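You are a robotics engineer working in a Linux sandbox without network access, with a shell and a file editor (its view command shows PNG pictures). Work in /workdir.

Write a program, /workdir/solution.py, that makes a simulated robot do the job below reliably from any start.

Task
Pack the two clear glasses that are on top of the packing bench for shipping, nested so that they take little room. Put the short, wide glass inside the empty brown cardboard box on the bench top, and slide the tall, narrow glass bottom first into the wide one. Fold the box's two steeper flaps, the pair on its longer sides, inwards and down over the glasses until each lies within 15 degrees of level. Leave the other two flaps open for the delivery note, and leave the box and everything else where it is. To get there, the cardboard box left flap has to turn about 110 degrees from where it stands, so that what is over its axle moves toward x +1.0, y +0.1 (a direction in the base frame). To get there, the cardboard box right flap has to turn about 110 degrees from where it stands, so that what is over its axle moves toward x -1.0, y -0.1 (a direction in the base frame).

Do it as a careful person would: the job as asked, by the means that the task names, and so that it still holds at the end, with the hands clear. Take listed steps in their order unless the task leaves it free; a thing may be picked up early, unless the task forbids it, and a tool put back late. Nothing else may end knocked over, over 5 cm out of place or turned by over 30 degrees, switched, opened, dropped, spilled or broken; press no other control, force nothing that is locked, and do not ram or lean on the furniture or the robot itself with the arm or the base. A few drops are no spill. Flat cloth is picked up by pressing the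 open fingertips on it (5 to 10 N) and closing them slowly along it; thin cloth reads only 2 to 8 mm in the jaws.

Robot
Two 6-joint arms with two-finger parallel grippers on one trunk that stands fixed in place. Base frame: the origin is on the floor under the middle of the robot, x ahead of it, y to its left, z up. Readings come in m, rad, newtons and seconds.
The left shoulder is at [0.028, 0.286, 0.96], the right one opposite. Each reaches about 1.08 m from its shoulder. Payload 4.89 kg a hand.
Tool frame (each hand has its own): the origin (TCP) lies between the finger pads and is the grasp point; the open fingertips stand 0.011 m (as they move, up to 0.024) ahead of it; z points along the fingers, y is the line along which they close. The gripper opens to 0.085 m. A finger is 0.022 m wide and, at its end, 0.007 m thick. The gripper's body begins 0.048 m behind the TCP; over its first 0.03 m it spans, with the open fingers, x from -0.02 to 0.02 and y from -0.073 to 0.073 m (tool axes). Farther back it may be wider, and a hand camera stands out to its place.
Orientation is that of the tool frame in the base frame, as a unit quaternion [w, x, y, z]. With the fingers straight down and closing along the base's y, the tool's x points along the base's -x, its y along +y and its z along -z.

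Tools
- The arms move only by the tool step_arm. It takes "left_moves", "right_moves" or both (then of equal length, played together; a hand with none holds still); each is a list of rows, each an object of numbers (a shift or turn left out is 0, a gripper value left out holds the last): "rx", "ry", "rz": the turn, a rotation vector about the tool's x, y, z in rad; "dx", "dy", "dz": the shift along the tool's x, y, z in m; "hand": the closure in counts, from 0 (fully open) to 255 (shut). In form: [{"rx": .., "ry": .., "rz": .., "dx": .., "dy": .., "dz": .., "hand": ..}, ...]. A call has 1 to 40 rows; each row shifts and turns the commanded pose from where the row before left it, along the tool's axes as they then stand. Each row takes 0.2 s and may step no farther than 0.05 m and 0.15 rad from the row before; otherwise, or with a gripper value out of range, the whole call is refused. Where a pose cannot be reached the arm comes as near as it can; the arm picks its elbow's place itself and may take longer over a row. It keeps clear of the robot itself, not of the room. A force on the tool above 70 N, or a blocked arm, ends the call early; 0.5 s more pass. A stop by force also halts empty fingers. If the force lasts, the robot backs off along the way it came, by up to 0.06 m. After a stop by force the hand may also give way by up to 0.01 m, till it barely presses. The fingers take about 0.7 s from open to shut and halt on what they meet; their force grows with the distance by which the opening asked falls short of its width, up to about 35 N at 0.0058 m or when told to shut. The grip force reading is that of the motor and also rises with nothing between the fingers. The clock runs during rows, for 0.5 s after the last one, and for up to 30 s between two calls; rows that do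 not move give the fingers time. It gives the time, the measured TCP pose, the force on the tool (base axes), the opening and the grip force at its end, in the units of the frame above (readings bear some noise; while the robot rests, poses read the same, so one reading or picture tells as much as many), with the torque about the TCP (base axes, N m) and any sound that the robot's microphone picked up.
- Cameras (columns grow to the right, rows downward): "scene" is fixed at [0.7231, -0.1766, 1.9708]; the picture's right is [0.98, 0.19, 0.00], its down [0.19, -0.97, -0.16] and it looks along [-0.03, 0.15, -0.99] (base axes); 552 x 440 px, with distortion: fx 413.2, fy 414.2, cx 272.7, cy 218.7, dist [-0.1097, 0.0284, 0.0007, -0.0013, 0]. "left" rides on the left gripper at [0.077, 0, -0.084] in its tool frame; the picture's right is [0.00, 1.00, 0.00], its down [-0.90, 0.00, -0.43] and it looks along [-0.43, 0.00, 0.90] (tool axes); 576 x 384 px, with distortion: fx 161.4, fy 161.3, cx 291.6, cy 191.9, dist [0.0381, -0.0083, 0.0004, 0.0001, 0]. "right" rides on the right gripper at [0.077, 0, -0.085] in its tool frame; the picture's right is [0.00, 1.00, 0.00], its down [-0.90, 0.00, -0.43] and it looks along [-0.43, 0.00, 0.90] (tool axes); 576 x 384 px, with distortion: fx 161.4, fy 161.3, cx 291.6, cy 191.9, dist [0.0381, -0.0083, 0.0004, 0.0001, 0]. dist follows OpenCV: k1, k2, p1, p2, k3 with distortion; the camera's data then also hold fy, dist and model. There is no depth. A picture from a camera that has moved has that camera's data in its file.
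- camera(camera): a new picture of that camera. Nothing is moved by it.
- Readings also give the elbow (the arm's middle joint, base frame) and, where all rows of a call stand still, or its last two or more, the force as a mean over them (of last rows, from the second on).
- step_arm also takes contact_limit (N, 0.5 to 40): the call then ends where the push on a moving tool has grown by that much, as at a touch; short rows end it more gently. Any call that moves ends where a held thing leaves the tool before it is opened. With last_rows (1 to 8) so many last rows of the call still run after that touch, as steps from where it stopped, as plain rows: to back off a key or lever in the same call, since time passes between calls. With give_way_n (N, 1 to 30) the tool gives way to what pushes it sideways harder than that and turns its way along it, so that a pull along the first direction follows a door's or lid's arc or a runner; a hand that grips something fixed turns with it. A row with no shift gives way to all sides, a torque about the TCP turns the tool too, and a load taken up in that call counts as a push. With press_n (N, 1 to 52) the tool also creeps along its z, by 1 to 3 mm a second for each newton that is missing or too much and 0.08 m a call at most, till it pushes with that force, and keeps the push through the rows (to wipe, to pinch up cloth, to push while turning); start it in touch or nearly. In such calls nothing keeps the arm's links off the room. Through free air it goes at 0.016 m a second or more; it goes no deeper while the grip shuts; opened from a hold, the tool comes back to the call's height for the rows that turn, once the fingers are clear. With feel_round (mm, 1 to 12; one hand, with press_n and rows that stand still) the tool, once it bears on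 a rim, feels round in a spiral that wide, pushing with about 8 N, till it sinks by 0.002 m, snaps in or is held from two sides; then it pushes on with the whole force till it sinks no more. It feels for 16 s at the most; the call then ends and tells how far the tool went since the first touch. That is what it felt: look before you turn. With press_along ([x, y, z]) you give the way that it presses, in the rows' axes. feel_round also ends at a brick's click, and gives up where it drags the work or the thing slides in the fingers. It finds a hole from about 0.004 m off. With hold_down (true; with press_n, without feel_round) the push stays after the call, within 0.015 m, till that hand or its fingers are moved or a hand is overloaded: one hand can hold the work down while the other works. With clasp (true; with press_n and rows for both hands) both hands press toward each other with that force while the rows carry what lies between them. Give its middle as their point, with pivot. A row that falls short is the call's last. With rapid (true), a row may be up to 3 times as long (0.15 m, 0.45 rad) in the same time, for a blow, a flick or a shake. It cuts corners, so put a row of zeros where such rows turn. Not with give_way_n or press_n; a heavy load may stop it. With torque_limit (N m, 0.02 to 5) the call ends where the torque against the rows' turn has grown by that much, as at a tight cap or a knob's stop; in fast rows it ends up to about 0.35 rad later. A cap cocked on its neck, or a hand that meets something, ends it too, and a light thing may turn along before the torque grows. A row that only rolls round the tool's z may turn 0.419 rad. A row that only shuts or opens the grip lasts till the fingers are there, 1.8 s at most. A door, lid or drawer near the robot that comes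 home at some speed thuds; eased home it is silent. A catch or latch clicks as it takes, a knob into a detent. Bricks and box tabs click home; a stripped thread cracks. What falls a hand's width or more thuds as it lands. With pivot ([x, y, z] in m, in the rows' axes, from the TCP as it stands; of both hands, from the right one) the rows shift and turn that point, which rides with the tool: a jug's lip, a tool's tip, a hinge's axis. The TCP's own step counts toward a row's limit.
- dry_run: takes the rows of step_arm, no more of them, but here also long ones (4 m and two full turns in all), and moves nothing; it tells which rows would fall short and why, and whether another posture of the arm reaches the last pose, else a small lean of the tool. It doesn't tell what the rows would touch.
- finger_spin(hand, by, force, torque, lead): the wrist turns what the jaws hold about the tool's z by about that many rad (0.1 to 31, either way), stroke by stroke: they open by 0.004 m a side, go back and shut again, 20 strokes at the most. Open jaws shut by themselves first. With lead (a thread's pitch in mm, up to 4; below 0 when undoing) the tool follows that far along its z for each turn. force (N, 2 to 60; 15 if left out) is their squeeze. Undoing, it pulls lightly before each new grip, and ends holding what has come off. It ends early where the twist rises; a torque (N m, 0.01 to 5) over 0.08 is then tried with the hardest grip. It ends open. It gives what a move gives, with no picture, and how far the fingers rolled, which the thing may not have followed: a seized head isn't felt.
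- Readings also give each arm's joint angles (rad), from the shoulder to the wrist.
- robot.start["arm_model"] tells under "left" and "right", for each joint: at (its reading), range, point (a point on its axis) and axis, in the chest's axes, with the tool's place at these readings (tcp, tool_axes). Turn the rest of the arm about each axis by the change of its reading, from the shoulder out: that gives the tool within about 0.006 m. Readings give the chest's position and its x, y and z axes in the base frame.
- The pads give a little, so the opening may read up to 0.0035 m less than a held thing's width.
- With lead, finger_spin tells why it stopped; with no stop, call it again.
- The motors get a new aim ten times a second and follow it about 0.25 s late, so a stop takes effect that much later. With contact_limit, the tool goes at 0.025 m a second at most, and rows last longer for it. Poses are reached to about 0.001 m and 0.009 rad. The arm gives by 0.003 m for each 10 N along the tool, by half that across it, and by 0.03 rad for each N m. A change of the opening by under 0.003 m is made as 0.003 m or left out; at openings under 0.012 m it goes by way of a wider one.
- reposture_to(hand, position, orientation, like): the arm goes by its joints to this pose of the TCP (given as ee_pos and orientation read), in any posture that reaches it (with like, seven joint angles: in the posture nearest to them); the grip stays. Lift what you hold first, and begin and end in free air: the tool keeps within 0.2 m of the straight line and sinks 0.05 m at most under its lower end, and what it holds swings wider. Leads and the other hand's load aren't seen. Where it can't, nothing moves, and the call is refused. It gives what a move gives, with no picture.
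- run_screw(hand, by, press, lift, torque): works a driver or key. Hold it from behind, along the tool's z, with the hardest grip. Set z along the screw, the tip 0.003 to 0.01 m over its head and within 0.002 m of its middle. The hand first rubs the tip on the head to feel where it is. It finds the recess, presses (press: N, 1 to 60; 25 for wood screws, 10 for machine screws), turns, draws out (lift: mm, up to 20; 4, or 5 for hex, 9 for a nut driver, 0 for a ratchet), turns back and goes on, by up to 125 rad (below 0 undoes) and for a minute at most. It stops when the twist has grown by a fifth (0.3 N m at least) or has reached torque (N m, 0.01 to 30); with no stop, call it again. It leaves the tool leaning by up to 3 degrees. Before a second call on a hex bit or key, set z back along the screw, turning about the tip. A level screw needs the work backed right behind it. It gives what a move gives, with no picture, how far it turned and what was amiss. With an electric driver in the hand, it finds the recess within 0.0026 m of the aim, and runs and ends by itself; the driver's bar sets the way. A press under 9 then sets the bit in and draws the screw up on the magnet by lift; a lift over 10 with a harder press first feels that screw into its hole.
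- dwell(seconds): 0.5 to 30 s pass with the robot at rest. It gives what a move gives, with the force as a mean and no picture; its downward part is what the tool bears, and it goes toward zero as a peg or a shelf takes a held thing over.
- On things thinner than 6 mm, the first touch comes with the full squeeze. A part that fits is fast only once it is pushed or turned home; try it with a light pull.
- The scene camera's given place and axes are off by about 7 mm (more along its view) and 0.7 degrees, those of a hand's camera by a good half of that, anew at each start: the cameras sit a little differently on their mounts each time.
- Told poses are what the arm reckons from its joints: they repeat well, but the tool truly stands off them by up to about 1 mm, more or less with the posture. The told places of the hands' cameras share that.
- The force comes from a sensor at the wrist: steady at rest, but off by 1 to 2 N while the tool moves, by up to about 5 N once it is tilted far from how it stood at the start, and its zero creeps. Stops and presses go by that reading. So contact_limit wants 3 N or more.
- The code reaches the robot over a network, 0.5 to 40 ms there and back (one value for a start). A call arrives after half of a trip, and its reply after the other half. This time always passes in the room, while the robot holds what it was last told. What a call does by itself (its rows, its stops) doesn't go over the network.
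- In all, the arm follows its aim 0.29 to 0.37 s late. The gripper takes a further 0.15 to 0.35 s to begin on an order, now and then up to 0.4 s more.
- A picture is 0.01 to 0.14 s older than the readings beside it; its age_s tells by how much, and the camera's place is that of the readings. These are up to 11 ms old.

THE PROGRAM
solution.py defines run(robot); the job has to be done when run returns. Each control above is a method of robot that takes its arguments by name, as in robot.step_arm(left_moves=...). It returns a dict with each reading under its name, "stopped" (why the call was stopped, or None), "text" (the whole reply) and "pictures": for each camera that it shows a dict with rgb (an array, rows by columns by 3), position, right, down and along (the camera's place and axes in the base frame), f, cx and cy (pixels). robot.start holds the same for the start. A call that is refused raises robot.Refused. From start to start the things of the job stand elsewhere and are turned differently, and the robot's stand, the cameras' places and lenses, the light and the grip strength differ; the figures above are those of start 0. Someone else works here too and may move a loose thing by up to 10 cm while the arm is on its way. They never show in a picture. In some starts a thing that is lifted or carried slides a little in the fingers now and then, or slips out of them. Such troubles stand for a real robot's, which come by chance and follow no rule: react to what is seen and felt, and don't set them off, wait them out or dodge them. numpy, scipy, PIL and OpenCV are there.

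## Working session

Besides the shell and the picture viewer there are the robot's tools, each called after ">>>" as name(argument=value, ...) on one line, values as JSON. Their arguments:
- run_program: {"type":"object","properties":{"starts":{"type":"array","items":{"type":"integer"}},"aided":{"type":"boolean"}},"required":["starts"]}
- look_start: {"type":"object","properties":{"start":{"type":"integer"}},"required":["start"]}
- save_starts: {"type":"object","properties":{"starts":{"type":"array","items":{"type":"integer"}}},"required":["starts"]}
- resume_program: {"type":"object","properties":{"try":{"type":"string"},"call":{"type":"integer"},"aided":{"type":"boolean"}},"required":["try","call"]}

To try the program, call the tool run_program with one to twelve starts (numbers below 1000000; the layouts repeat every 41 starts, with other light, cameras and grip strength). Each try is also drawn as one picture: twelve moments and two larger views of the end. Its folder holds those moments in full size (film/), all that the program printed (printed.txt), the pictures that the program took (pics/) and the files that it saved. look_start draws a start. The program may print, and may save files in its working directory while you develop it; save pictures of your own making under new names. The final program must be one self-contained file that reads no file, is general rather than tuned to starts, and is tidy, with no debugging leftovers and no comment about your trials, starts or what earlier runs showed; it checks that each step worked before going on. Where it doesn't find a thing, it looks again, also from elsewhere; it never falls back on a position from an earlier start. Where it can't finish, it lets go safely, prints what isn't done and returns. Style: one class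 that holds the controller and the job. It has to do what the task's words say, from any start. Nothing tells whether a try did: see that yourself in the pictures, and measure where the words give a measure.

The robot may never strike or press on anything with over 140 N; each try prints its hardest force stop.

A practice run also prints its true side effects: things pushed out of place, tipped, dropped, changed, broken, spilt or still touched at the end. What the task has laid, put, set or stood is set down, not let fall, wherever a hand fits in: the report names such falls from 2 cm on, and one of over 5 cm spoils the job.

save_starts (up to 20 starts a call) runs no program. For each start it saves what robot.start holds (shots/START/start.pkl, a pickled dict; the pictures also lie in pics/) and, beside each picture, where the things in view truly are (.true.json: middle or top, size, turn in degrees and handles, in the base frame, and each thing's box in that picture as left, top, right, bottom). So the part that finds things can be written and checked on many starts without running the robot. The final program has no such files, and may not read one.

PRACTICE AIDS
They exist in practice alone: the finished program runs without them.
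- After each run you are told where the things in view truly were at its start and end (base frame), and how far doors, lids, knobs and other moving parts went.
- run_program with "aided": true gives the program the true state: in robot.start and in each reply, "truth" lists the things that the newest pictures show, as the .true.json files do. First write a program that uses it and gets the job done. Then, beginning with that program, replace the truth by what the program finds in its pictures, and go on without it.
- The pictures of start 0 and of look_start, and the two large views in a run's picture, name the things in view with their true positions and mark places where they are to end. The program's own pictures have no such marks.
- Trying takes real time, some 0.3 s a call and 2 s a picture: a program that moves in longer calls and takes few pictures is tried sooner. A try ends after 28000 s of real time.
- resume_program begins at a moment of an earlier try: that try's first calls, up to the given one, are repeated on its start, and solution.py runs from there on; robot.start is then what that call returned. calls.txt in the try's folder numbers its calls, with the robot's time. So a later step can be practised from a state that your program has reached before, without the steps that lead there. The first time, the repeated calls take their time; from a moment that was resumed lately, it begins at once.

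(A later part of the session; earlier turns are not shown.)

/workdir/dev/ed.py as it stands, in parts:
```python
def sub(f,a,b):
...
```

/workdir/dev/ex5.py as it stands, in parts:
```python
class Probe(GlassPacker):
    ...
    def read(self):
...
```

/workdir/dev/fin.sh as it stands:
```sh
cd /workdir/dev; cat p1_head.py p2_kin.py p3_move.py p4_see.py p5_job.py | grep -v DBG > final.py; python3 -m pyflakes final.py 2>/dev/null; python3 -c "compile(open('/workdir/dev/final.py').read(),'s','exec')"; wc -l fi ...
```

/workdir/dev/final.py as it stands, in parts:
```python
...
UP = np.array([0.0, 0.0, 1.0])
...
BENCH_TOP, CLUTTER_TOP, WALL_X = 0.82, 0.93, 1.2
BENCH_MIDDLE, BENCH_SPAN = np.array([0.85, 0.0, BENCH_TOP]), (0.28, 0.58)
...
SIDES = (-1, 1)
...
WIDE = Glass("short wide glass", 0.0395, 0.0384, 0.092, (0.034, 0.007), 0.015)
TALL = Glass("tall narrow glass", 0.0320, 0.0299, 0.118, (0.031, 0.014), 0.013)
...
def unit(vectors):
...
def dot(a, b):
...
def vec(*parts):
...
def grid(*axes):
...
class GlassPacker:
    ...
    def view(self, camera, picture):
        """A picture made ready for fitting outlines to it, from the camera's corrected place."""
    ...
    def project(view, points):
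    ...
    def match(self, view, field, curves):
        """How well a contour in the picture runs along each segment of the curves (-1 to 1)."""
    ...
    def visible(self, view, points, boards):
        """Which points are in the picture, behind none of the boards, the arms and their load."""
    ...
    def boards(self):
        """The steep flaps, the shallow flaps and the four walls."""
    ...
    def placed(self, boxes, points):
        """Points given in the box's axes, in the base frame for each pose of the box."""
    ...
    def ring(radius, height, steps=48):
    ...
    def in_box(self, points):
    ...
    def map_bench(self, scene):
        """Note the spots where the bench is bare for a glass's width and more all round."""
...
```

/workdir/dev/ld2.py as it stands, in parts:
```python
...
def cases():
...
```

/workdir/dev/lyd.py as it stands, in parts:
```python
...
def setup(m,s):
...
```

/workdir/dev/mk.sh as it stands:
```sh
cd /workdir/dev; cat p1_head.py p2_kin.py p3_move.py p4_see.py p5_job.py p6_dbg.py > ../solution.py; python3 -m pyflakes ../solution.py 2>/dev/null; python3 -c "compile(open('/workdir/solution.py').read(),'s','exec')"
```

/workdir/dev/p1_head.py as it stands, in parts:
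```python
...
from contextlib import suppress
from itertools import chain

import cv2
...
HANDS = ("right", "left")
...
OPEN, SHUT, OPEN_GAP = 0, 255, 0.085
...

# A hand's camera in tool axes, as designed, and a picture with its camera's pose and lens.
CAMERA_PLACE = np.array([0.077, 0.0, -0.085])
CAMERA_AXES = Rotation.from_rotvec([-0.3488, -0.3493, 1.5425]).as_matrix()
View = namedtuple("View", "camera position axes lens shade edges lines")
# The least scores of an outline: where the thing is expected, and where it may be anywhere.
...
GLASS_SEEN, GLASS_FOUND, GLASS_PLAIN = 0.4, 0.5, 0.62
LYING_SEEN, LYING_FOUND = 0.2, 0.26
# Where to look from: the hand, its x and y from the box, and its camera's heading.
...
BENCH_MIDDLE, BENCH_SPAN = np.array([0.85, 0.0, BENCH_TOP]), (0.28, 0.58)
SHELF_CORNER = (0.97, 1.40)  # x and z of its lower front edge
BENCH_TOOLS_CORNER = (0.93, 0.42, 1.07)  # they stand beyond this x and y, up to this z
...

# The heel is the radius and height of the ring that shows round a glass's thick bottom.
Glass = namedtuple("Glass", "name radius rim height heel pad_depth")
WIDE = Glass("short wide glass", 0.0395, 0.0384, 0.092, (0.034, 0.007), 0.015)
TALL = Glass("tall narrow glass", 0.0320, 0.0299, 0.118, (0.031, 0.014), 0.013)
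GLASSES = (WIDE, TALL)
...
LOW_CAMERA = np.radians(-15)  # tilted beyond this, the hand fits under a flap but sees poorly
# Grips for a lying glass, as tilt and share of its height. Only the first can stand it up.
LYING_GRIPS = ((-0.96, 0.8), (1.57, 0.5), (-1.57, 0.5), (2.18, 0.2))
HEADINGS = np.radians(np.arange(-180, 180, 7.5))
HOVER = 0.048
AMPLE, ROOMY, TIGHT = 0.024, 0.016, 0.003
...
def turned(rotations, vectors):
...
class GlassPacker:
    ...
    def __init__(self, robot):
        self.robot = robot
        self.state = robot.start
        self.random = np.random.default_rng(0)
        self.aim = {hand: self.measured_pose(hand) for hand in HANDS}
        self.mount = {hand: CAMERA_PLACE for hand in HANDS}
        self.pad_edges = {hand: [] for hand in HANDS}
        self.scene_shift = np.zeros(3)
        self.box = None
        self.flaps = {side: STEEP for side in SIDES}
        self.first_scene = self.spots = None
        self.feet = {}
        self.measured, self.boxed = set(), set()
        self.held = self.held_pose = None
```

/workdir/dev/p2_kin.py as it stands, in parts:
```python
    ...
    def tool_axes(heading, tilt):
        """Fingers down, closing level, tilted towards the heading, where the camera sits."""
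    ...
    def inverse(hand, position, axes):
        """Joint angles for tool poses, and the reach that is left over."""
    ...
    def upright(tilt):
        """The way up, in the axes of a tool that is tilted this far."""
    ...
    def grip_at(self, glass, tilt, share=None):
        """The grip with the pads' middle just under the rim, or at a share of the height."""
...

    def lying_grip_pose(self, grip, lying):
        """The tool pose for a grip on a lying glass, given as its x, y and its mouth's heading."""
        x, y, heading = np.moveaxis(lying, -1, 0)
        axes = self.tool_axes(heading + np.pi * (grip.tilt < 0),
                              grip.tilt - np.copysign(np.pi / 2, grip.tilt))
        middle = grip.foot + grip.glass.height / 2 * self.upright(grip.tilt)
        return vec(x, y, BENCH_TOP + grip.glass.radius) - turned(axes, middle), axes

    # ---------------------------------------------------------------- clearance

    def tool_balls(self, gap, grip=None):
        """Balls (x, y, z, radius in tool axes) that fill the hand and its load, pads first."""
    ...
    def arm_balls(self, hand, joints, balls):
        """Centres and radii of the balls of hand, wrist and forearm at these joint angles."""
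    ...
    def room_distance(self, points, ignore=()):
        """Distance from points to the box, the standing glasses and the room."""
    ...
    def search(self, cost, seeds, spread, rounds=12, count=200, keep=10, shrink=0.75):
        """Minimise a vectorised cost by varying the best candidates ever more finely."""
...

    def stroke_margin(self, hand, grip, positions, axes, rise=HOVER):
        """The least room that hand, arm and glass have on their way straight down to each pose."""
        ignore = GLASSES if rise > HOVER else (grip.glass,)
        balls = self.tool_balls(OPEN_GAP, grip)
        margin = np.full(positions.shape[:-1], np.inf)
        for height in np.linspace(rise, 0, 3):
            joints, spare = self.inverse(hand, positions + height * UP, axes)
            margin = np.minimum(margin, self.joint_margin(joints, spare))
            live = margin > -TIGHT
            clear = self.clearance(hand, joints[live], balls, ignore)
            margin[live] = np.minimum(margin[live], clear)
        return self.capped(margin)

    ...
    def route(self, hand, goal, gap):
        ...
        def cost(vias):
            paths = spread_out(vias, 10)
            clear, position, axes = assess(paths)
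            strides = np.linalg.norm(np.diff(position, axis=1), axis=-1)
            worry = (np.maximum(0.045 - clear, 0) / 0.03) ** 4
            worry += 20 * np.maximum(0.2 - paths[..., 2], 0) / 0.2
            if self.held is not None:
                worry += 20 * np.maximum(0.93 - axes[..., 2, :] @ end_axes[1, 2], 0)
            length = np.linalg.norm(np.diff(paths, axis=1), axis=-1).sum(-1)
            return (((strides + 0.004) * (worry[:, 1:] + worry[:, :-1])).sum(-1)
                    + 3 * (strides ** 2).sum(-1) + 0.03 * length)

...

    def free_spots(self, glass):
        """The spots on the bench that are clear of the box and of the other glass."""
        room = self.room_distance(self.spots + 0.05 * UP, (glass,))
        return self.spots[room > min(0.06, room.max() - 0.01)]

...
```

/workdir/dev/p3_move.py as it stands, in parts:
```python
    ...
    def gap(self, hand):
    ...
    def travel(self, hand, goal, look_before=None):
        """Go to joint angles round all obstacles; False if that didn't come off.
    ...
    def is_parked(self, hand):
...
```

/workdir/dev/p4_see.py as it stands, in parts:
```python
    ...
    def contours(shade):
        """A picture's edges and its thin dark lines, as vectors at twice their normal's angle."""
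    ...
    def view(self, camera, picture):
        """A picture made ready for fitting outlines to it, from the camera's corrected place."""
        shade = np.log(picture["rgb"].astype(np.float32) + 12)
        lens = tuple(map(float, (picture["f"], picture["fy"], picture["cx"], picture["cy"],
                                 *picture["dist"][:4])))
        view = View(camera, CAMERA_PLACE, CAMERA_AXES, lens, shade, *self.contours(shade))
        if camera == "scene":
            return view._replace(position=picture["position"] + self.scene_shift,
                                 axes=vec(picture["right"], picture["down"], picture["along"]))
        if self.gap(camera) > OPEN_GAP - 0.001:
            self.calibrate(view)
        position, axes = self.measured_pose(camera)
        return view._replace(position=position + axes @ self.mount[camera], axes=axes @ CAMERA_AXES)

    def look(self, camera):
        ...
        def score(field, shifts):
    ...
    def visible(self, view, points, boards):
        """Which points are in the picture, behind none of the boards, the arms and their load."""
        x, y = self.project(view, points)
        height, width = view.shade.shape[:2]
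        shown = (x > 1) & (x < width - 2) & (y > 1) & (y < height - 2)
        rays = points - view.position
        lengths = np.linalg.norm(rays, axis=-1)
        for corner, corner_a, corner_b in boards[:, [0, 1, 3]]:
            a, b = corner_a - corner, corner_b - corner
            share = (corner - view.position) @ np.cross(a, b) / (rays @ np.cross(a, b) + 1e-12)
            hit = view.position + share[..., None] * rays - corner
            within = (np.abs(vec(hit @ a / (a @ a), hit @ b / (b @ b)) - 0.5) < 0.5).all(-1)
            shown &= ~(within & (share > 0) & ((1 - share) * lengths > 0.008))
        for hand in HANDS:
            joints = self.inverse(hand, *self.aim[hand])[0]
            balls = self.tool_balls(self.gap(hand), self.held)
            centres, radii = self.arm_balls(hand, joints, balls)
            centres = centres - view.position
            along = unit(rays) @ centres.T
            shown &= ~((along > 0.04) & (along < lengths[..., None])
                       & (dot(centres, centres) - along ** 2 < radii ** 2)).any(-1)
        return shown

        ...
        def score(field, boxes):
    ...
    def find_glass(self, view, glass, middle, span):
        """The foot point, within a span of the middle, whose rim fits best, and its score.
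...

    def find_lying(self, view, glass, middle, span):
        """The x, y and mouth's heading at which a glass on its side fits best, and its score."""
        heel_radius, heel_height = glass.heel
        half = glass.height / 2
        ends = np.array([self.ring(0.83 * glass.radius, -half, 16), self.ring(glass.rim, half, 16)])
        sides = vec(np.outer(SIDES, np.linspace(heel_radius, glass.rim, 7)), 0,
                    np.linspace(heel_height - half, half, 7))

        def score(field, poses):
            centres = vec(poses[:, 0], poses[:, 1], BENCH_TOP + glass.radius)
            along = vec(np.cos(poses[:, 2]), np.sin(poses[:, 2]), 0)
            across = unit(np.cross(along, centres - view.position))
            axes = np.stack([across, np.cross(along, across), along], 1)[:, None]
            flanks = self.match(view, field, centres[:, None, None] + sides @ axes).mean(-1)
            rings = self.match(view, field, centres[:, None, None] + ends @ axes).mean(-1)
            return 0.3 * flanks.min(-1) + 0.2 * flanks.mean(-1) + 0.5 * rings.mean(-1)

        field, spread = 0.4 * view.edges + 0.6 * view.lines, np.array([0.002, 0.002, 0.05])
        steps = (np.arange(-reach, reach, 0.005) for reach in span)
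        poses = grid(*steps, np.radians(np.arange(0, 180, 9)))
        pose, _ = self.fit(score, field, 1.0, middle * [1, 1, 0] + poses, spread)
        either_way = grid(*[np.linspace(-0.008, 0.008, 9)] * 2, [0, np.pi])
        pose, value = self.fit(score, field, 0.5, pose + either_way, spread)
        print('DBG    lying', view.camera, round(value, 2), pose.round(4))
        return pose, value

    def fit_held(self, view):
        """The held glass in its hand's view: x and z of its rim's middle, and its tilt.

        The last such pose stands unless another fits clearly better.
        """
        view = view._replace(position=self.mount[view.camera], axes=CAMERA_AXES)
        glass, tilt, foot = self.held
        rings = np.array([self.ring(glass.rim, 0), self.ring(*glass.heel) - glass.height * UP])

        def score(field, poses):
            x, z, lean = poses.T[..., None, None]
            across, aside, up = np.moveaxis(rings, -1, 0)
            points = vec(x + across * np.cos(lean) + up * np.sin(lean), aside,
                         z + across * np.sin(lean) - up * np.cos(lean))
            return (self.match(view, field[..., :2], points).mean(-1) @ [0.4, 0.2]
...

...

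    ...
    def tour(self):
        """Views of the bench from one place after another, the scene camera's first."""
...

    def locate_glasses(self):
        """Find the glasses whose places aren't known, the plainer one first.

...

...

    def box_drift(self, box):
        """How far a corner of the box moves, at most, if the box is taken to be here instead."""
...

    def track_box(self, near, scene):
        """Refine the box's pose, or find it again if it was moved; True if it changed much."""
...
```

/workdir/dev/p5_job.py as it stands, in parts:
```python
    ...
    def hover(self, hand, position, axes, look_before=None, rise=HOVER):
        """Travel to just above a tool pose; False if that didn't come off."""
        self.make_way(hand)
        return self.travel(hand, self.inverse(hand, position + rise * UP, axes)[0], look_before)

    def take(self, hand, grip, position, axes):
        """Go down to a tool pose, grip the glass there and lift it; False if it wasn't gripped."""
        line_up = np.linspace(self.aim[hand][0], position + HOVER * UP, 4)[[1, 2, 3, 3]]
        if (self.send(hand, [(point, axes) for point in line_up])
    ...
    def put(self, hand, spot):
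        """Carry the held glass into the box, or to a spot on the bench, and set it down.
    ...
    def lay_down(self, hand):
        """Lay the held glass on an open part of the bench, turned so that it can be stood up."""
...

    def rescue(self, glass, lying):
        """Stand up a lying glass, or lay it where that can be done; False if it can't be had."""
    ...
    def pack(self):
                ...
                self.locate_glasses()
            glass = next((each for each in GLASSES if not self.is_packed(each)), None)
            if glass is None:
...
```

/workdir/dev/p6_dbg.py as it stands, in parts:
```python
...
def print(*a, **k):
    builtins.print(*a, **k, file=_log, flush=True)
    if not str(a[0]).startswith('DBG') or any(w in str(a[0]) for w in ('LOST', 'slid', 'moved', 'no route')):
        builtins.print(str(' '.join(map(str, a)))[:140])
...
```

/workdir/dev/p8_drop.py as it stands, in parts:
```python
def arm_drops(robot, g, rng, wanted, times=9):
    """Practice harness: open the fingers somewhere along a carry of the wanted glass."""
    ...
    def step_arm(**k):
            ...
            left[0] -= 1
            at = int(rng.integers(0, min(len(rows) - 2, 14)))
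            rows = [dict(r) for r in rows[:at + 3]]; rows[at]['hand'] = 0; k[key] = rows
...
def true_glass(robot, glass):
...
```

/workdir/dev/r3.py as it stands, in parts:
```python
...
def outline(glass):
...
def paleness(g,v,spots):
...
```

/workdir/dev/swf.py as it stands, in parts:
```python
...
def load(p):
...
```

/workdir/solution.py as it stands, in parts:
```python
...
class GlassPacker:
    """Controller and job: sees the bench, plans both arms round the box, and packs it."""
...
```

```bash
cd /workdir/dev; cat > r8.py <<'E'
from r4 import *
import r4
def feats(g,view,glass,pale,field,poses,tol):
    heel_radius,heel_height=glass.heel; half=glass.height/2
    centres=vec(poses[:,0],poses[:,1],BENCH_TOP+(glass.rim+heel_radius)/2+.0012)
    along=unit(vec(np.cos(poses[:,2]),np.sin(poses[:,2]),(glass.rim-heel_radius)/glass.height)); ray=centres-view.position
    across=unit(np.cross(along,ray)); up=np.cross(along,across)*np.sign(dot(along,ray))[:,None]
    axes=np.stack([across,up,along],1); O=outline(glass)@axes
    i,o=(cv2.remap(pale,*g.project(view,centres[:,None]+k*O),cv2.INTER_LINEAR,borderValue=9) for k in (.78,1.22))
    d=i-o; lo,hi=.04,.3
    reg=(np.clip(np.minimum(d/lo,(hi-d)/.1),-1*(np.abs(d)<hi),1)*(np.abs(o)<tol)).mean(-1)
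    if field is None: return reg
    ends=np.array([g.ring(.83*glass.radius,(.0105 if glass is WIDE else 0)-half,16),g.ring(glass.rim,half,16)])
    sides=vec(np.outer(SIDES,np.linspace(heel_radius,glass.rim,7)),0,np.linspace(heel_height-half,half,7))
    fl=g.match(view,field,centres[:,None,None]+sides@axes[:,None]).mean(-1)
    ri=g.match(view,field,centres[:,None,None]+ends@axes[:,None]).mean(-1)
    return .25*reg+.15*fl.min(-1)+.2*fl.mean(-1)+.7*ri.mean(-1)
def prep(c,s,spots):
    g,v=setup(m,s); return g,v,paleness(g,v,spots),.3*v.edges+.7*v.lines
if __name__=='__main__':
  for c in cases():
    glass=WIDE if c['name'][0]=='t' else TALL
    f=c['first'] or [s for s in c['V'] if s['name']=='scene'][1]
    g,v=setup(m,f); g.feet={WIDE:np.r_[f['T']['tea glass']['centre'][:2],.82],TALL:np.r_[f['T']['drinking glass']['centre'][:2],.82]}; g.map_bench(v); spots=g.spots
    T=[s for s in c['V'] if 'tour<' in s['tag'] and 'locate_fallen' not in s['tag']]
    V=[prep(c,s,spots) for s in T]; g=V[0][0]
    cells=BENCH_MIDDLE+grid(np.arange(-.28,.28,.008),np.arange(-.58,.58,.008),[0]); cells=cells[(g.room_distance(cells+.04*UP,(glass,))>.02)&~g.in_box(cells)]
    poses=vec(cells[:,:1],cells[:,1:2],np.radians(np.arange(0,180,15))).reshape(-1,3); d=np.linalg.norm(poses[:,:2]-c['pose'][:2],axis=1); out=[]
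    for tol in (.15,8):
        S=np.array([np.concatenate([feats(g,v,glass,pale,None,poses[k:k+8000],tol) for k in range(0,len(poses),8000)]) for _,v,pale,_ in V]); S.sort(0)
        for k in (2,3):
            sc=S[-k:].mean(0); res=[]
            for sel in (d<.02,d>.05):
                seeds=poses[sel][np.argsort(-sc[sel])[:60]]; seeds=np.vstack([seeds,seeds+[0,0,np.pi]])
                res.append(g.search(lambda p:-np.sort([feats(g,v,glass,pale,fi,p,tol) for _,v,pale,fi in V],0)[-k:].mean(0),seeds,np.array([.004,.004,.1]),count=120))
            e=res[0][0]-c['pose']
            out.append('%2.0f/%2.0f %2.0f/%2.0f e%2.0f %s'%(100*sc[d<.02].max(),100*sc[d>.05].max(),-100*res[0][1],-100*res[1][1],1e3*np.hypot(*e[:2]),'ok' if np.cos(e[2])>.9 else 'XX'))
    print(c['run'][9:].rjust(3),len(V),' | '.join(out),flush=True)
E
time python3 r8.py
```

```text
  1 7 99/73 58/27 e 5 ok | 87/57 52/25 e 3 ok | 99/79 58/32 e 5 ok | 87/67 52/29 e 3 ok
  2 7 85/68 49/24 e 7 ok | 75/47 41/21 e 9 ok | 85/75 49/42 e 7 ok | 75/59 41/34 e 9 ok
  3 7 93/57 40/25 e 8 ok | 88/50 35/26 e 5 ok | 93/72 40/28 e 8 ok | 85/63 35/27 e 8 ok
  4 7 84/67 40/51 e 1 ok | 79/49 34/38 e 2 ok | 84/67 40/51 e 1 ok | 80/59 34/40 e 3 ok
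  5 6 85/55 39/23 e 5 ok | 66/47 31/18 e 3 ok | 85/66 39/23 e 5 ok | 69/58 32/25 e 3 ok
  6 7 47/67 29/27 e 5 ok | 43/55 26/20 e 3 ok | 38/69 26/37 e 4 ok | 29/63 23/30 e 3 ok
  7 7 86/71 41/35 e 0 ok | 72/55 38/27 e 1 ok | 86/71 41/36 e 1 ok | 70/65 38/27 e 1 ok
  8 7 87/68 37/29 e 9 ok | 74/54 29/22 e 9 ok | 87/81 37/32 e 9 ok | 74/69 29/30 e 9 ok
 11 7 94/69 41/29 e 3 ok | 83/57 36/26 e 3 ok | 94/69 40/34 e 6 ok | 83/57 35/27 e 4 ok
 12 7 79/59 47/25 e 6 ok | 71/46 43/23 e 6 ok | 80/66 47/33 e 6 ok | 72/58 43/28 e 3 ok
217 7 85/58 44/24 e 7 ok | 77/50 44/22 e 7 ok | 87/77 46/36 e 9 ok | 79/63 45/30 e 7 ok
218 6 87/53 41/23 e 6 ok | 76/43 38/19 e 6 ok | 87/79 42/30 e 6 ok | 76/67 38/26 e 6 ok
real	0m35.486s
user	0m36.846s
sys	0m1.031s
```

```bash
cd /workdir/dev; cat > r9.py <<'E'
from r8 import *
for c in cases():
    glass=WIDE if c['name'][0]=='t' else TALL
    f=c['first'] or [s for s in c['V'] if s['name']=='scene'][1]
    g,v=setup(m,f); g.feet={WIDE:np.r_[f['T']['tea glass']['centre'][:2],.82],TALL:np.r_[f['T']['drinking glass']['centre'][:2],.82]}; g.map_bench(v); spots=g.spots
    T=[s for s in c['V'] if 'tour<' in s['tag'] and 'locate_fallen' not in s['tag']]
    V=[prep(c,s,spots) for s in T]; g=V[0][0]
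    cells=BENCH_MIDDLE+grid(np.arange(-.28,.28,.008),np.arange(-.58,.58,.008),[0]); cells=cells[(g.room_distance(cells+.04*UP,(glass,))>.03)&~g.in_box(cells)]
    poses=vec(cells[:,:1],cells[:,1:2],np.radians(np.arange(0,180,15))).reshape(-1,3); d=np.linalg.norm(poses[:,:2]-c['pose'][:2],axis=1); out=[]
    def wts(xy,pw):
        P=vec(xy[:,0],xy[:,1],.856); w=[]
        for gg,v,_,_ in V:
            r=np.linalg.norm(P-v.position,axis=1); steep=(v.position[2]-.856)/r
            w.append(gg.visible(v,P,g.placed(g.box,g.boards()))*steep**pw*v.lens[0]/r/350)
        return np.array(w)
    S=np.array([np.concatenate([feats(g,v,glass,pale,None,poses[k:k+8000],.15) for k in range(0,len(poses),8000)]) for _,v,pale,_ in V])
    for pw,w0 in ((0,.5),(2,.5),(2,1),(4,.4)):
            Wc=np.repeat(wts(cells,pw),12,axis=1); sc=(S*Wc).sum(0)/(Wc.sum(0)+w0); res=[]
            def cost(p):
                w=wts(p,pw); return -(w*[feats(g,v,glass,pale,fi,p,.15) for _,v,pale,fi in V]).sum(0)/(w.sum(0)+w0)
            for sel in (d<.02,d>.05):
                seeds=poses[sel][np.argsort(-sc[sel])[:60]]; seeds=np.vstack([seeds,seeds+[0,0,np.pi]])
                res.append(g.search(cost,seeds,np.array([.004,.004,.1]),count=120))
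            e=res[0][0]-c['pose']
            out.append('%2.0f/%2.0f %2.0f/%2.0f e%2.0f %s'%(100*sc[d<.02].max(),100*sc[d>.05].max(),-100*res[0][1],-100*res[1][1],1e3*np.hypot(*e[:2]),'ok' if np.cos(e[2])>.9 else 'XX'))
    print(c['run'][9:].rjust(3),len(V),' | '.join(out),res[1][0].round(2),[f.round(2)[:2] for f in g.feet.values()],flush=True)
E
time python3 r9.py
```

```text
  1 7 74/42 42/19 e 3 ok | 75/45 42/20 e 2 ok | 64/38 36/17 e 2 ok | 78/48 44/21 e 2 ok [ 0.76 -0.37  1.84] [array([0.76, 0.18])]
  2 7 56/41 34/21 e10 ok | 51/35 29/18 e 9 ok | 41/26 23/12 e 9 ok | 48/33 25/17 e 7 ok [0.66 0.18 1.65] [array([ 0.82, -0.2 ])]
  3 7 75/36 31/14 e 8 ok | 74/35 30/14 e 8 ok | 64/30 26/12 e 8 ok | 76/35 30/23 e 8 ok [1.05 0.09 5.18] [array([ 0.66, -0.32])]
  4 7 67/42 29/15 e 2 ok | 67/36 29/14 e 2 ok | 58/29 25/11 e 2 ok | 69/35 30/14 e 2 ok [1.01 0.39 1.95] [array([ 0.87, -0.28])]
  5 6 54/34 26/15 e 3 ok | 55/33 26/13 e 4 ok | 46/27 22/ 9 e 4 ok | 58/34 27/12 e 5 ok [0.77 0.35 3.05] [array([ 0.64, -0.16])]
  6 7 31/39 19/18 e 2 ok | 32/36 18/16 e 2 ok | 28/26 16/13 e 1 ok | 35/36 19/16 e 1 ok [0.66 0.23 0.79] [array([ 0.71, -0.23])]
  7 7 58/36 29/16 e 1 ok | 62/35 29/14 e 4 XX | 53/29 24/11 e 4 XX | 66/35 29/15 e 5 XX [ 1.09 -0.05  3.13] [array([ 0.92, -0.35])]
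  8 7 68/39 28/16 e 9 ok | 63/35 26/15 e 9 ok | 49/30 21/13 e 9 ok | 62/37 26/15 e 9 ok [0.64 0.03 4.67] [array([ 0.72, -0.34])]
 11 7 60/34 27/21 e 4 ok | 65/33 28/13 e 4 ok | 56/27 24/11 e 4 ok | 69/35 29/13 e 4 ok [ 0.59 -0.21  4.83] [array([ 0.72, -0.34])]
 12 7 54/33 32/16 e 6 ok | 58/33 34/16 e 6 ok | 50/27 30/14 e 6 ok | 61/35 35/17 e 6 ok [0.61 0.28 2.4 ] [array([0.75, 0.13])]
217 7 61/35 33/14 e 7 ok | 60/34 29/15 e 7 ok | 51/28 25/12 e 7 XX | 61/34 29/13 e 7 XX [ 0.99 -0.4   2.15] [array([ 0.67, -0.3 ])]Traceback (most recent call last):
  File "/workdir/dev/r9.py", line 23, in <module>
    res.append(g.search(cost,seeds,np.array([.004,.004,.1]),count=120))
               ~~~~~~~~^^^^^^^^^^^^^^^^^^^^^^^^^^^^^^^^^^^^^^^^^^^^^^^
  File "sol", line 296, in search
  File "/workdir/dev/r9.py", line 20, in cost
    w=wts(p,pw); return -(w*[feats(g,v,glass,pale,fi,p,.15) for _,v,pale,fi in V]).sum(0)/(w.sum(0)+w0)
                             ~~~~~^^^^^^^^^^^^^^^^^^^^^^^^^
  File "/workdir/dev/r8.py", line 9, in feats
    i,o=(cv2.remap(pale,*g.project(view,centres[:,None]+k*O),cv2.INTER_LINEAR,borderValue=9) for k in (.78,1.22))
    ^^^
  File "/workdir/dev/r8.py", line 9, in <genexpr>
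    i,o=(cv2.remap(pale,*g.project(view,centres[:,None]+k*O),cv2.INTER_LINEAR,borderValue=9) for k in (.78,1.22))
         ~~~~~~~~~^^^^^^^^^^^^^^^^^^^^^^^^^^^^^^^^^^^^^^^^^^^^^^^^^^^^^^^^^^^^^^^^^^^^^^^^^^
cv2.error: OpenCV(4.12.0) /io/opencv/modules/imgproc/src/imgwarp.cpp:1703: error: (-215:Assertion failed) !_map1.empty() in function 'remap'


real	0m36.396s
user	0m43.167s
sys	0m0.638s
```

```bash
cd /workdir/dev; mkdir -p old/v030; cp p[1-5]_*.py old/v030/; cat ed.py; cat > e3.py <<'E'
from ed import sub
def between(f,a,b,new):
    s=open(f).read(); i=s.index(a); j=s.index(b,i); open(f,'w').write(s[:i]+new+s[j:])
H,K,M,S,J='p1_head.py','p2_kin.py','p3_move.py','p4_see.py','p5_job.py'
sub(H,'from itertools import chain\n','from itertools import product\n')
sub(H,'''# A hand's camera in tool axes, as designed, and a picture with its camera's pose and lens.''','''# A hand's camera in tool axes, as designed.''')
sub(H,'''View = namedtuple("View", "camera position axes lens shade edges lines")''','''# A picture with its camera's pose and lens, and the balls that filled the arms when it was taken.
View = namedtuple("View", "camera position axes lens shade edges lines arms")''')
sub(H,'LYING_SEEN, LYING_FOUND = 0.2, 0.26','LYING_SEEN, LYING_FOUND = 0.14, 0.22')
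sub(H,'''# The heel is the radius and height of the ring that shows round a glass's thick bottom.
Glass = namedtuple("Glass", "name radius rim height heel pad_depth")
WIDE = Glass("short wide glass", 0.0395, 0.0384, 0.092, (0.034, 0.007), 0.015)
TALL = Glass("tall narrow glass", 0.0320, 0.0299, 0.118, (0.031, 0.014), 0.013)''','''# Heel and sole are the rings (radius, height) that a glass's bottom shows from above and aside.
Glass = namedtuple("Glass", "name radius rim height heel sole pad_depth")
WIDE = Glass("short wide glass", 0.0395, 0.0384, 0.092, (0.034, 0.007), (0.0328, 0.0105), 0.015)
TALL = Glass("tall narrow glass", 0.0320, 0.0299, 0.118, (0.031, 0.014), (0.0264, 0.0), 0.013)''')
sub(H,'''# Grips for a lying glass, as tilt and share of its height. Only the first can stand it up.
LYING_GRIPS = ((-0.96, 0.8), (1.57, 0.5), (-1.57, 0.5), (2.18, 0.2))''','''# Grips for a lying glass, as tilt and share of its height, and the hand's lean round its axis.
LYING_GRIPS = ((-0.96, 0.8), (-0.7, 0.85), (1.57, 0.5), (-1.57, 0.5), (2.18, 0.2), (2.44, 0.15))
ROLLS = np.linspace(-0.48, 0.48, 9)
STANDING_TILT = 1.0  # a grip tilted less than this can stand the glass up''')
sub(H,'self.first_scene = self.spots = None','self.spots = None')

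between(K,'    def lying_grip_pose','    # ---------------------------------------------------------------- clearance','''    def lying_grip_pose(self, grip, lying, roll=0.0):
        """The tool pose for a grip on a lying glass, given as its x, y and its mouth's heading."""
        x, y, heading = np.moveaxis(lying, -1, 0)
        lean = Rotation.from_rotvec(vec(roll * np.cos(heading), roll * np.sin(heading), 0))
        axes = lean.as_matrix() @ self.tool_axes(heading + np.pi * (grip.tilt < 0),
                                                 grip.tilt - np.copysign(np.pi / 2, grip.tilt))
        middle = grip.foot + grip.glass.height / 2 * self.upright(grip.tilt)
        return vec(x, y, BENCH_TOP + grip.glass.radius) - turned(axes, middle), axes

    @staticmethod
    def way_up(axes):
        """The steepest way up that is square to the line along which the fingers close."""
        return unit(UP - axes[..., 2:, 1] * axes[..., 1])

''')
between(K,'    def stroke_margin','        margin = np.full(positions','''    def stroke_margin(self, hand, grip, positions, axes, rise=HOVER):
        """The least room that hand, arm and any load have on their way down to each pose."""
        ignore = () if grip is None else GLASSES if rise > HOVER else (grip.glass,)
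        balls = self.tool_balls(OPEN_GAP, grip)
''')
sub(K,'self.inverse(hand, positions + height * UP, axes)','self.inverse(hand, positions + height * self.way_up(axes), axes)')
sub(K,'''            if self.held is not None:
                worry += 20 * np.maximum(0.93 - axes[..., 2, :] @ end_axes[1, 2], 0)
''','''            if self.held is not None:  # keep the glass upright, and back from the bench's edge
                worry += 20 * np.maximum(0.93 - axes[..., 2, :] @ end_axes[1, 2], 0)
                worry += 30 * np.maximum(min(*end_places[:, 0], CARRY_X) - position[..., 0], 0)
''')
sub(H,'''SHELF_CORNER =''','''CARRY_X = 0.7  # a glass is carried no nearer to the bench's front edge than this, where it can be
SHELF_CORNER =''')
sub(K,'''    def free_spots(self, glass):''','''    def plan_rescue(self, glass, lying):
        """Hand, grip and roll to take a lying glass with, best of all so as to stand it up."""
        balls = self.tool_balls(OPEN_GAP)
        options, values = [], []
        for hand, shape in product(HANDS, LYING_GRIPS):
            grip = self.grip_at(glass, *shape)
            positions, axes = self.lying_grip_pose(grip, lying, ROLLS)
            lowest = (positions[:, 2:] + axes[:, 2] @ balls[:, :3].T - balls[:, 3]).min(-1)
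            margins = self.stroke_margin(hand, None, positions, axes)
            merits = (np.minimum(margins, ROOMY) + 0.012 * (abs(grip.tilt) < STANDING_TILT)
                      - 0.008 * np.abs(ROLLS) - 0.003 * abs(np.cos(grip.tilt))
                      - 0.002 * self.is_parked(hand))
            options += [(hand, grip, roll) for roll in ROLLS]
            values += list(np.where((margins > 0) & (lowest > BENCH_TOP), merits, -np.inf))
        if max(values) == -np.inf:
            raise RuntimeError(f"the {glass.name} has fallen where no hand can take it")
        print('DBG rescue', options[np.argmax(values)][0], options[np.argmax(values)][1].tilt, options[np.argmax(values)][2].round(2), max(values).round(4))
        return options[np.argmax(values)]

    def free_spots(self, glass):''')

sub(S,'''        view = View(camera, CAMERA_PLACE, CAMERA_AXES, lens, shade, *self.contours(shade))
''','''        arms = [self.arm_balls(hand, self.inverse(hand, *self.aim[hand])[0],
                               self.tool_balls(self.gap(hand), self.held)) for hand in HANDS]
        view = View(camera, CAMERA_PLACE, CAMERA_AXES, lens, shade, *self.contours(shade), arms)
''')
sub(S,'''        for hand in HANDS:
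            joints = self.inverse(hand, *self.aim[hand])[0]
            balls = self.tool_balls(self.gap(hand), self.held)
            centres, radii = self.arm_balls(hand, joints, balls)
            centres = centres - view.position
''','''        for centres, radii in view.arms:
            centres = centres - view.position
''')
between(S,'    def find_lying','    def fit_held','''    def lying_match(self, view, tint, glass, poses):
        """How well a glass on its side, at each x, y and heading of its mouth, fits a view.

        The first score is for the bench's tint being paler in its outline, the second for contours.
        """
        heel, half = glass.heel[0], glass.height / 2
        centres = vec(poses[:, 0], poses[:, 1], BENCH_TOP + (glass.rim + heel) / 2 + 0.001)
        along = unit(vec(np.cos(poses[:, 2]), np.sin(poses[:, 2]), (glass.rim - heel) / (2 * half)))
        across = unit(np.cross(along, centres - view.position))
        facing = np.cross(along, across) * np.sign(dot(along, centres - view.position))[:, None]
        axes = np.stack([across, facing, along], 1)
        ends = np.array([self.ring(glass.rim, half, 16), self.ring(*glass.sole, 16) - half * UP])
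        sides = vec(np.outer(SIDES, np.linspace(heel, glass.rim, 7)), 0,
                    np.linspace(glass.heel[1] - half, half, 7))
        outline = np.vstack([ends[0, :9], *sides[:, 1:-1], -self.ring(heel, half, 12)[:7]]) @ axes
        inner, outer = (cv2.remap(tint, *self.project(view, centres[:, None] + scale * outline),
                                  cv2.INTER_LINEAR, borderValue=9) for scale in (0.78, 1.22))
        paling = inner - outer
        likeness = np.clip(np.minimum(paling / 0.04, 3 - paling / 0.1), -1, 1)
        flanks, rings = (sum(share * self.match(view, field, centres[:, None, None]
                                                + curves @ axes[:, None]).mean(-1)
                             for share, field in ((0.3, view.edges), (0.7, view.lines)))
                         for curves in (sides, ends))
        return ((likeness * (np.abs(paling) < 0.3) * (np.abs(outer) < 0.15)).mean(-1),
                0.15 * flanks.min(-1) + 0.2 * flanks.mean(-1) + 0.7 * rings.mean(-1))

    def find_lying(self, views, glass, middle, span):
        """The x, y and mouth's heading at which a glass on its side fits best, and its score.

        Each view that shows a place counts the more, the nearer and steeper it looks at it.
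        """
        boards = self.placed(self.box, self.boards())
        tinted = []
        for view in views:
            tint = cv2.GaussianBlur(view.shade[..., 2] - view.shade[..., 0], (0, 0), 1)
            x, y = self.project(view, self.spots[self.visible(view, self.spots, boards)])
            if len(x):
                tinted.append((view, tint - np.median(tint[y.astype(int), x.astype(int)])))

        def cost(poses, contours=1):
            centres = vec(poses[:, 0], poses[:, 1], BENCH_TOP + glass.radius)
            total, weights = 0, 0.5
            for view, tint in tinted:
                rays = view.position - centres
                weight = (self.visible(view, centres, boards) * view.lens[0] / 350
                          * rays[:, 2] ** 2 / dot(rays, rays) ** 1.5)
                total += weight * ([0.25, contours] @ np.array(self.lying_match(view, tint, glass, poses)))
                weights += weight
            return -total / weights

        steps = (np.arange(-reach, reach, 0.008) for reach in span)
        poses = middle * [1, 1, 0] + grid(*steps, np.radians(np.arange(0, 180, 15)))
        centres = vec(poses[:, 0], poses[:, 1], BENCH_TOP + glass.radius)
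        poses = poses[(self.room_distance(centres) > 0.02) & ~self.in_box(centres)]
        if len(poses) == 0 or not tinted:
            return middle, 0
        costs = np.concatenate([cost(part, 0) for part in np.array_split(poses, len(poses) // 4000 + 1)])
        spread = np.array([0.004, 0.004, 0.1])
        pose, _ = self.search(cost, poses[np.argsort(costs)[:60]], spread, count=120)
        near = pose + grid(*[np.linspace(-0.012, 0.012, 9)] * 2, np.linspace(-0.2, 0.2, 5))
        pose, value = min((self.search(cost, near + [0, 0, turn], spread / 2, count=120)
                           for turn in (0, np.pi)), key=lambda found: found[1])
        print('DBG    lying', len(views), round(-value, 2), pose.round(4))
        return pose, -value

''')
between(S,'    def locate_glasses','    def box_drift','''    def sight_glasses(self, view, least):
        """Note the missing glasses that a view shows standing, plainest first; True if all are."""
        while len(self.feet) < len(GLASSES):
            found = {glass: self.find_glass(view, glass, BENCH_MIDDLE, BENCH_SPAN)
                     for glass in GLASSES if glass not in self.feet}
            glass = max(found, key=lambda each: found[each][1])
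            if found[glass][1] < least:
                return False
            self.feet[glass] = found[glass][0]
        return True

    def locate_glasses(self):
        """Find the missing glasses. If one lies on its side: that glass, its pose and the views.

        Clutter can mislead the far scene camera, so its fainter matches count only at the end.
        """
        views = []
        for view in self.tour():
            views.append(view)
            if len(views) > 1:
                self.track_box(view, views[0])
            if self.sight_glasses(view, GLASS_FOUND if len(views) > 1 else GLASS_PLAIN):
                break
        missing = [glass for glass in GLASSES if glass not in self.feet and self.spots is not None]
        for glass, least in product(missing, [LYING_FOUND]):
            pass
        return None

''')
E
python3 e3.py; grep -n "first_scene\|chain" p[1-5]*.py
```

```text
def sub(f,a,b):
    f='/workdir/dev/'+f; s=open(f).read(); assert s.count(a)==1,(f,a,s.count(a)); open(f,'w').write(s.replace(a,b))
```

```bash
cd /workdir/dev; cat > e4.py <<'E'
from ed import sub
def between(f,a,b,new):
    s=open(f).read(); i=s.index(a); j=s.index(b,i); open(f,'w').write(s[:i]+new+s[j:])
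H,K,M,S,J='p1_head.py','p2_kin.py','p3_move.py','p4_see.py','p5_job.py'
sub(H,'LYING_SEEN, LYING_FOUND = 0.14, 0.22','LYING_SEEN, LYING_FOUND = 0.15, 0.21')
between(S,'    def locate_glasses','    def box_drift','''    def locate_glasses(self):
        """Look from one place after another until no glass is missing; the views that it took.

        Clutter can mislead the far scene camera, so only its plain matches count here.
        """
        views = []
        for view in self.tour():
            if views:
                self.track_box(view, views[0])
            views.append(view)
            if self.sight_glasses(view, GLASS_PLAIN if view.camera == "scene" else GLASS_FOUND):
                break
        return views

''')
between(S,'    def find_lying','    def fit_held','''    def find_lying(self, views, glass, hints=()):
        """The x, y and mouth's heading at which a glass on its side fits best, and its score.

        Each view that shows a place counts the more, the nearer and steeper it looks at it.
        """
        boards = self.placed(self.box, self.boards())
        tinted = []
        for view in views:
            tint = cv2.GaussianBlur(view.shade[..., 2] - view.shade[..., 0], (0, 0), 1)
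            x, y = self.project(view, self.spots[self.visible(view, self.spots, boards)])
            if len(x):
                tinted.append((view, tint - np.median(tint[y.astype(int), x.astype(int)])))

        def cost(poses, contours=1):
            centres = vec(poses[:, 0], poses[:, 1], BENCH_TOP + glass.radius)
            total, weights = np.zeros(len(poses)), 0.5
            for view, tint in tinted:
                rays = view.position - centres
                weight = view.lens[0] / 350 * rays[:, 2] ** 2 / dot(rays, rays) ** 1.5
                weight *= self.visible(view, centres, boards)
                total += weight * (self.lying_match(view, tint, glass, poses) @ [0.25, contours])
                weights += weight
            return (self.room_distance(centres) < 0.02) + self.in_box(centres) - total / weights

        steps = (np.arange(-reach, reach, 0.008) for reach in BENCH_SPAN)
        poses = BENCH_MIDDLE * [1, 1, 0] + grid(*steps, np.radians(np.arange(0, 180, 15)))
        costs = np.concatenate([cost(part, 0) for part in np.array_split(poses, 30)])
        spread = np.array([0.004, 0.004, 0.1])
        pose, _ = self.search(cost, np.vstack([poses[np.argsort(costs)[:60]], *hints]), spread)
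        near = pose + grid(*[np.linspace(-0.012, 0.012, 9)] * 2, np.linspace(-0.2, 0.2, 5))
        pose, value = min((self.search(cost, near + [0, 0, turn], spread / 2)
                           for turn in (0, np.pi)), key=lambda found: found[1])
        print('DBG    lying', len(views), round(-value, 2), pose.round(4))
        return pose, -value

''')
sub(S,'''        return ((likeness * (np.abs(paling) < 0.3) * (np.abs(outer) < 0.15)).mean(-1),
                0.15 * flanks''','''        return vec((likeness * (np.abs(paling) < 0.3) * (np.abs(outer) < 0.15)).mean(-1),
                   0.15 * flanks''')
sub(J,'''        return self.travel(hand, self.inverse(hand, position + rise * UP, axes)[0], look_before)''','''        above = position + rise * self.way_up(axes)
        return self.travel(hand, self.inverse(hand, above, axes)[0], look_before)''')
sub(J,'''        line_up = np.linspace(self.aim[hand][0], position + HOVER * UP, 4)[[1, 2, 3, 3]]''','''        above = position + HOVER * self.way_up(axes)
        line_up = np.linspace(self.aim[hand][0], above, 4)[[1, 2, 3, 3]]''')
between(J,'    def rescue','            glass = next(','''    def rescue(self, glass, lying, views):
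        """Look at a lying glass from close by, and stand it up or lay it where that can be done."""
        for _ in range(5):
            hand, grip, roll = self.plan_rescue(glass, lying)
            if not self.hover(hand, *self.lying_grip_pose(grip, lying, roll)):
                continue
            views.append(self.look(hand))
            pose, score = self.find_lying(views, glass, [lying])
            (x, y, turn), lying = pose - lying, pose
            if score < LYING_SEEN:
                return
            if score > LYING_FOUND and np.hypot(x, y) < 0.015 and np.cos(turn) > 0.993:
                if not self.take(hand, grip, *self.lying_grip_pose(grip, lying, roll)):
                    return
                if abs(grip.tilt) < STANDING_TILT:
                    return self.put(hand, self.aim[hand][0])
                return self.lay_down(hand)

    def recover(self):
        """Find the missing glasses again, and see to one that has fallen over."""
        views = self.locate_glasses()
        fallen = {glass: self.find_lying(views, glass) for glass in GLASSES if glass not in self.feet}
        if not fallen:
            return
        glass = max(fallen, key=lambda each: fallen[each][1])
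        lying, score = fallen[glass]
        if score < LYING_FOUND and self.sight_glasses(views[0], GLASS_FOUND):
            return
        if score < LYING_SEEN:
            raise RuntimeError(f"the {glass.name} can't be seen any more")
        self.rescue(glass, lying, views)

    def pack(self):
        """Put the wide glass into the box and the tall one into the wide one."""
        scene = self.locate_glasses()[0]
        if not self.sight_glasses(scene, GLASS_FOUND):
            raise RuntimeError("a glass can't be seen standing anywhere")
        self.map_bench(scene)
        for _ in range(20):
            if len(self.feet) < len(GLASSES):
                self.recover()
                continue
''')
E
python3 e4.py; sh fin.sh; cat > r10.py <<'E'
from ld2 import *
import time,sys
m=load(('p1_head','p2_kin','p3_move','p4_see')); m.print=lambda *a:None
for c in cases():
    glass=m.WIDE if c['name'][0]=='t' else m.TALL
    f=c['first'] or [s for s in c['V'] if s['name']=='scene'][1]
    g,v=setup(m,f); g.feet={m.WIDE:np.r_[f['T']['tea glass']['centre'][:2],.82],m.TALL:np.r_[f['T']['drinking glass']['centre'][:2],.82]}; g.map_bench(v); spots=g.spots
    T=[s for s in c['V'] if 'tour<' in s['tag'] and 'locate_fallen' not in s['tag']]
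    V=[setup(m,s)[1] for s in T]; g=setup(m,T[0])[0]; g.spots=spots
    for s,v in zip(T[1:],V[1:]): g.track_box(v,V[0])
    def show(p,sc):
        d=p-c['pose']; h=c['pose'][2]
        return '%2.0f %3.0f,%2.0f,%3.0f'%(100*sc,1e3*(d[0]*np.cos(h)+d[1]*np.sin(h)),1e3*(-d[0]*np.sin(h)+d[1]*np.cos(h)),np.degrees((d[2]+np.pi)%(2*np.pi)-np.pi))
    t=time.time(); p,sc=g.find_lying(V,glass); t=time.time()-t; out=[show(p,sc)]
    for s in c['V']:
        if s['tag'].startswith(('fallen','rescue')): out.append(show(*g.find_lying(V+[setup(m,s)[1]],glass,[p])))
    print(c['run'][9:].rjust(3),'%.0fs'%t,' | '.join(out),flush=True)
E
timeout 570 python3 r10.py
```

```text
1362 final.py
  1 5s 42  -2, 1, -1 | 49   0, 0, -1 | 49   0, 1, -1 | 47   1, 1, -2 | 42   1, 1, -0
  2 5s 30  -8, 2, -2
  3 5s 30  -6, 4, -5 | 40   0, 1, -6 | 34   2, 3, -6 | 33   1, 1, -6 | 34   2, 3, -6
  4 5s 28   2, 1, -1 | 41   0,-0, -3 | 33   1,-0, -1 | 41   1,-0, -3 | 42  -0, 1, -2
  5 5s 27   1, 4, -0 | 38  -0, 1,  4 | 35   0, 3,  1 | 38   1, 1,  4 | 36  -1, 3,  2
  6 6s 18  -0,-1,  1 | 27   1,-1, -2 | 23   4,-1, -3 | 28  -1,-1, -3 | 30  -1,-0, -1
  7 6s 29  -1,-3,-177 | 38   0, 2,  6 | 41  -1, 1,  6 | 32   1, 0,  5 | 33   1, 0,  4
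  8 6s 26  -8,-2,  8
 11 6s 28   2,-3,  0 | 39   0,-2, -6 | 33   1,-3, -2 | 33   2,-2, -1 | 38   0,-1, -6
 12 6s 34   4, 4,  5 | 36   1,-1,  4 | 40   1,-0,  5 | 34   2, 0,  5 | 35   1, 2,  6
217 6s 29   7,-0,173 | 30   1, 1, -7 | 32   0, 1, -6
218 5s 30  -5, 1, -4 | 30  -5, 1, -4
```

```bash
cd /workdir/dev; cat > p9_once.py <<'E'


def run(robot):
    g = GlassPacker(robot)
    rng = np.random.default_rng(int(robot.start['pictures']['scene']['rgb'].sum()))
    wanted = GLASSES[int(rng.random() < 0.4)]
    left = arm_drops(robot, g, rng, wanted, 3)
    real = g.recover
    def recover():
        left[0] = 0
        t = true_glass(robot, wanted); print('TRUE', t and (t['centre'], t['yaw'], t.get('tilt')))
        real()
    g.recover = recover
    g.run()
E
sed -i 's/min(len(rows) - 2, 14)/min(len(rows) - 2, 10)/' p8_drop.py
sed -i "s/for w in ('LOST', 'slid', 'moved', 'no route')/for w in ('no route', 'rescue', 'box moved', 'LOST touch')/" p6_dbg.py
cat > mkd.sh <<'E'
cd /workdir/dev; sh mk.sh; cat p8_drop.py p9_once.py >> ../solution.py; python3 -c "compile(open('/workdir/solution.py').read(),'s','exec')"
E
cp final_v030.py safe.py; sh mkd.sh
```

```text
(no output)
```

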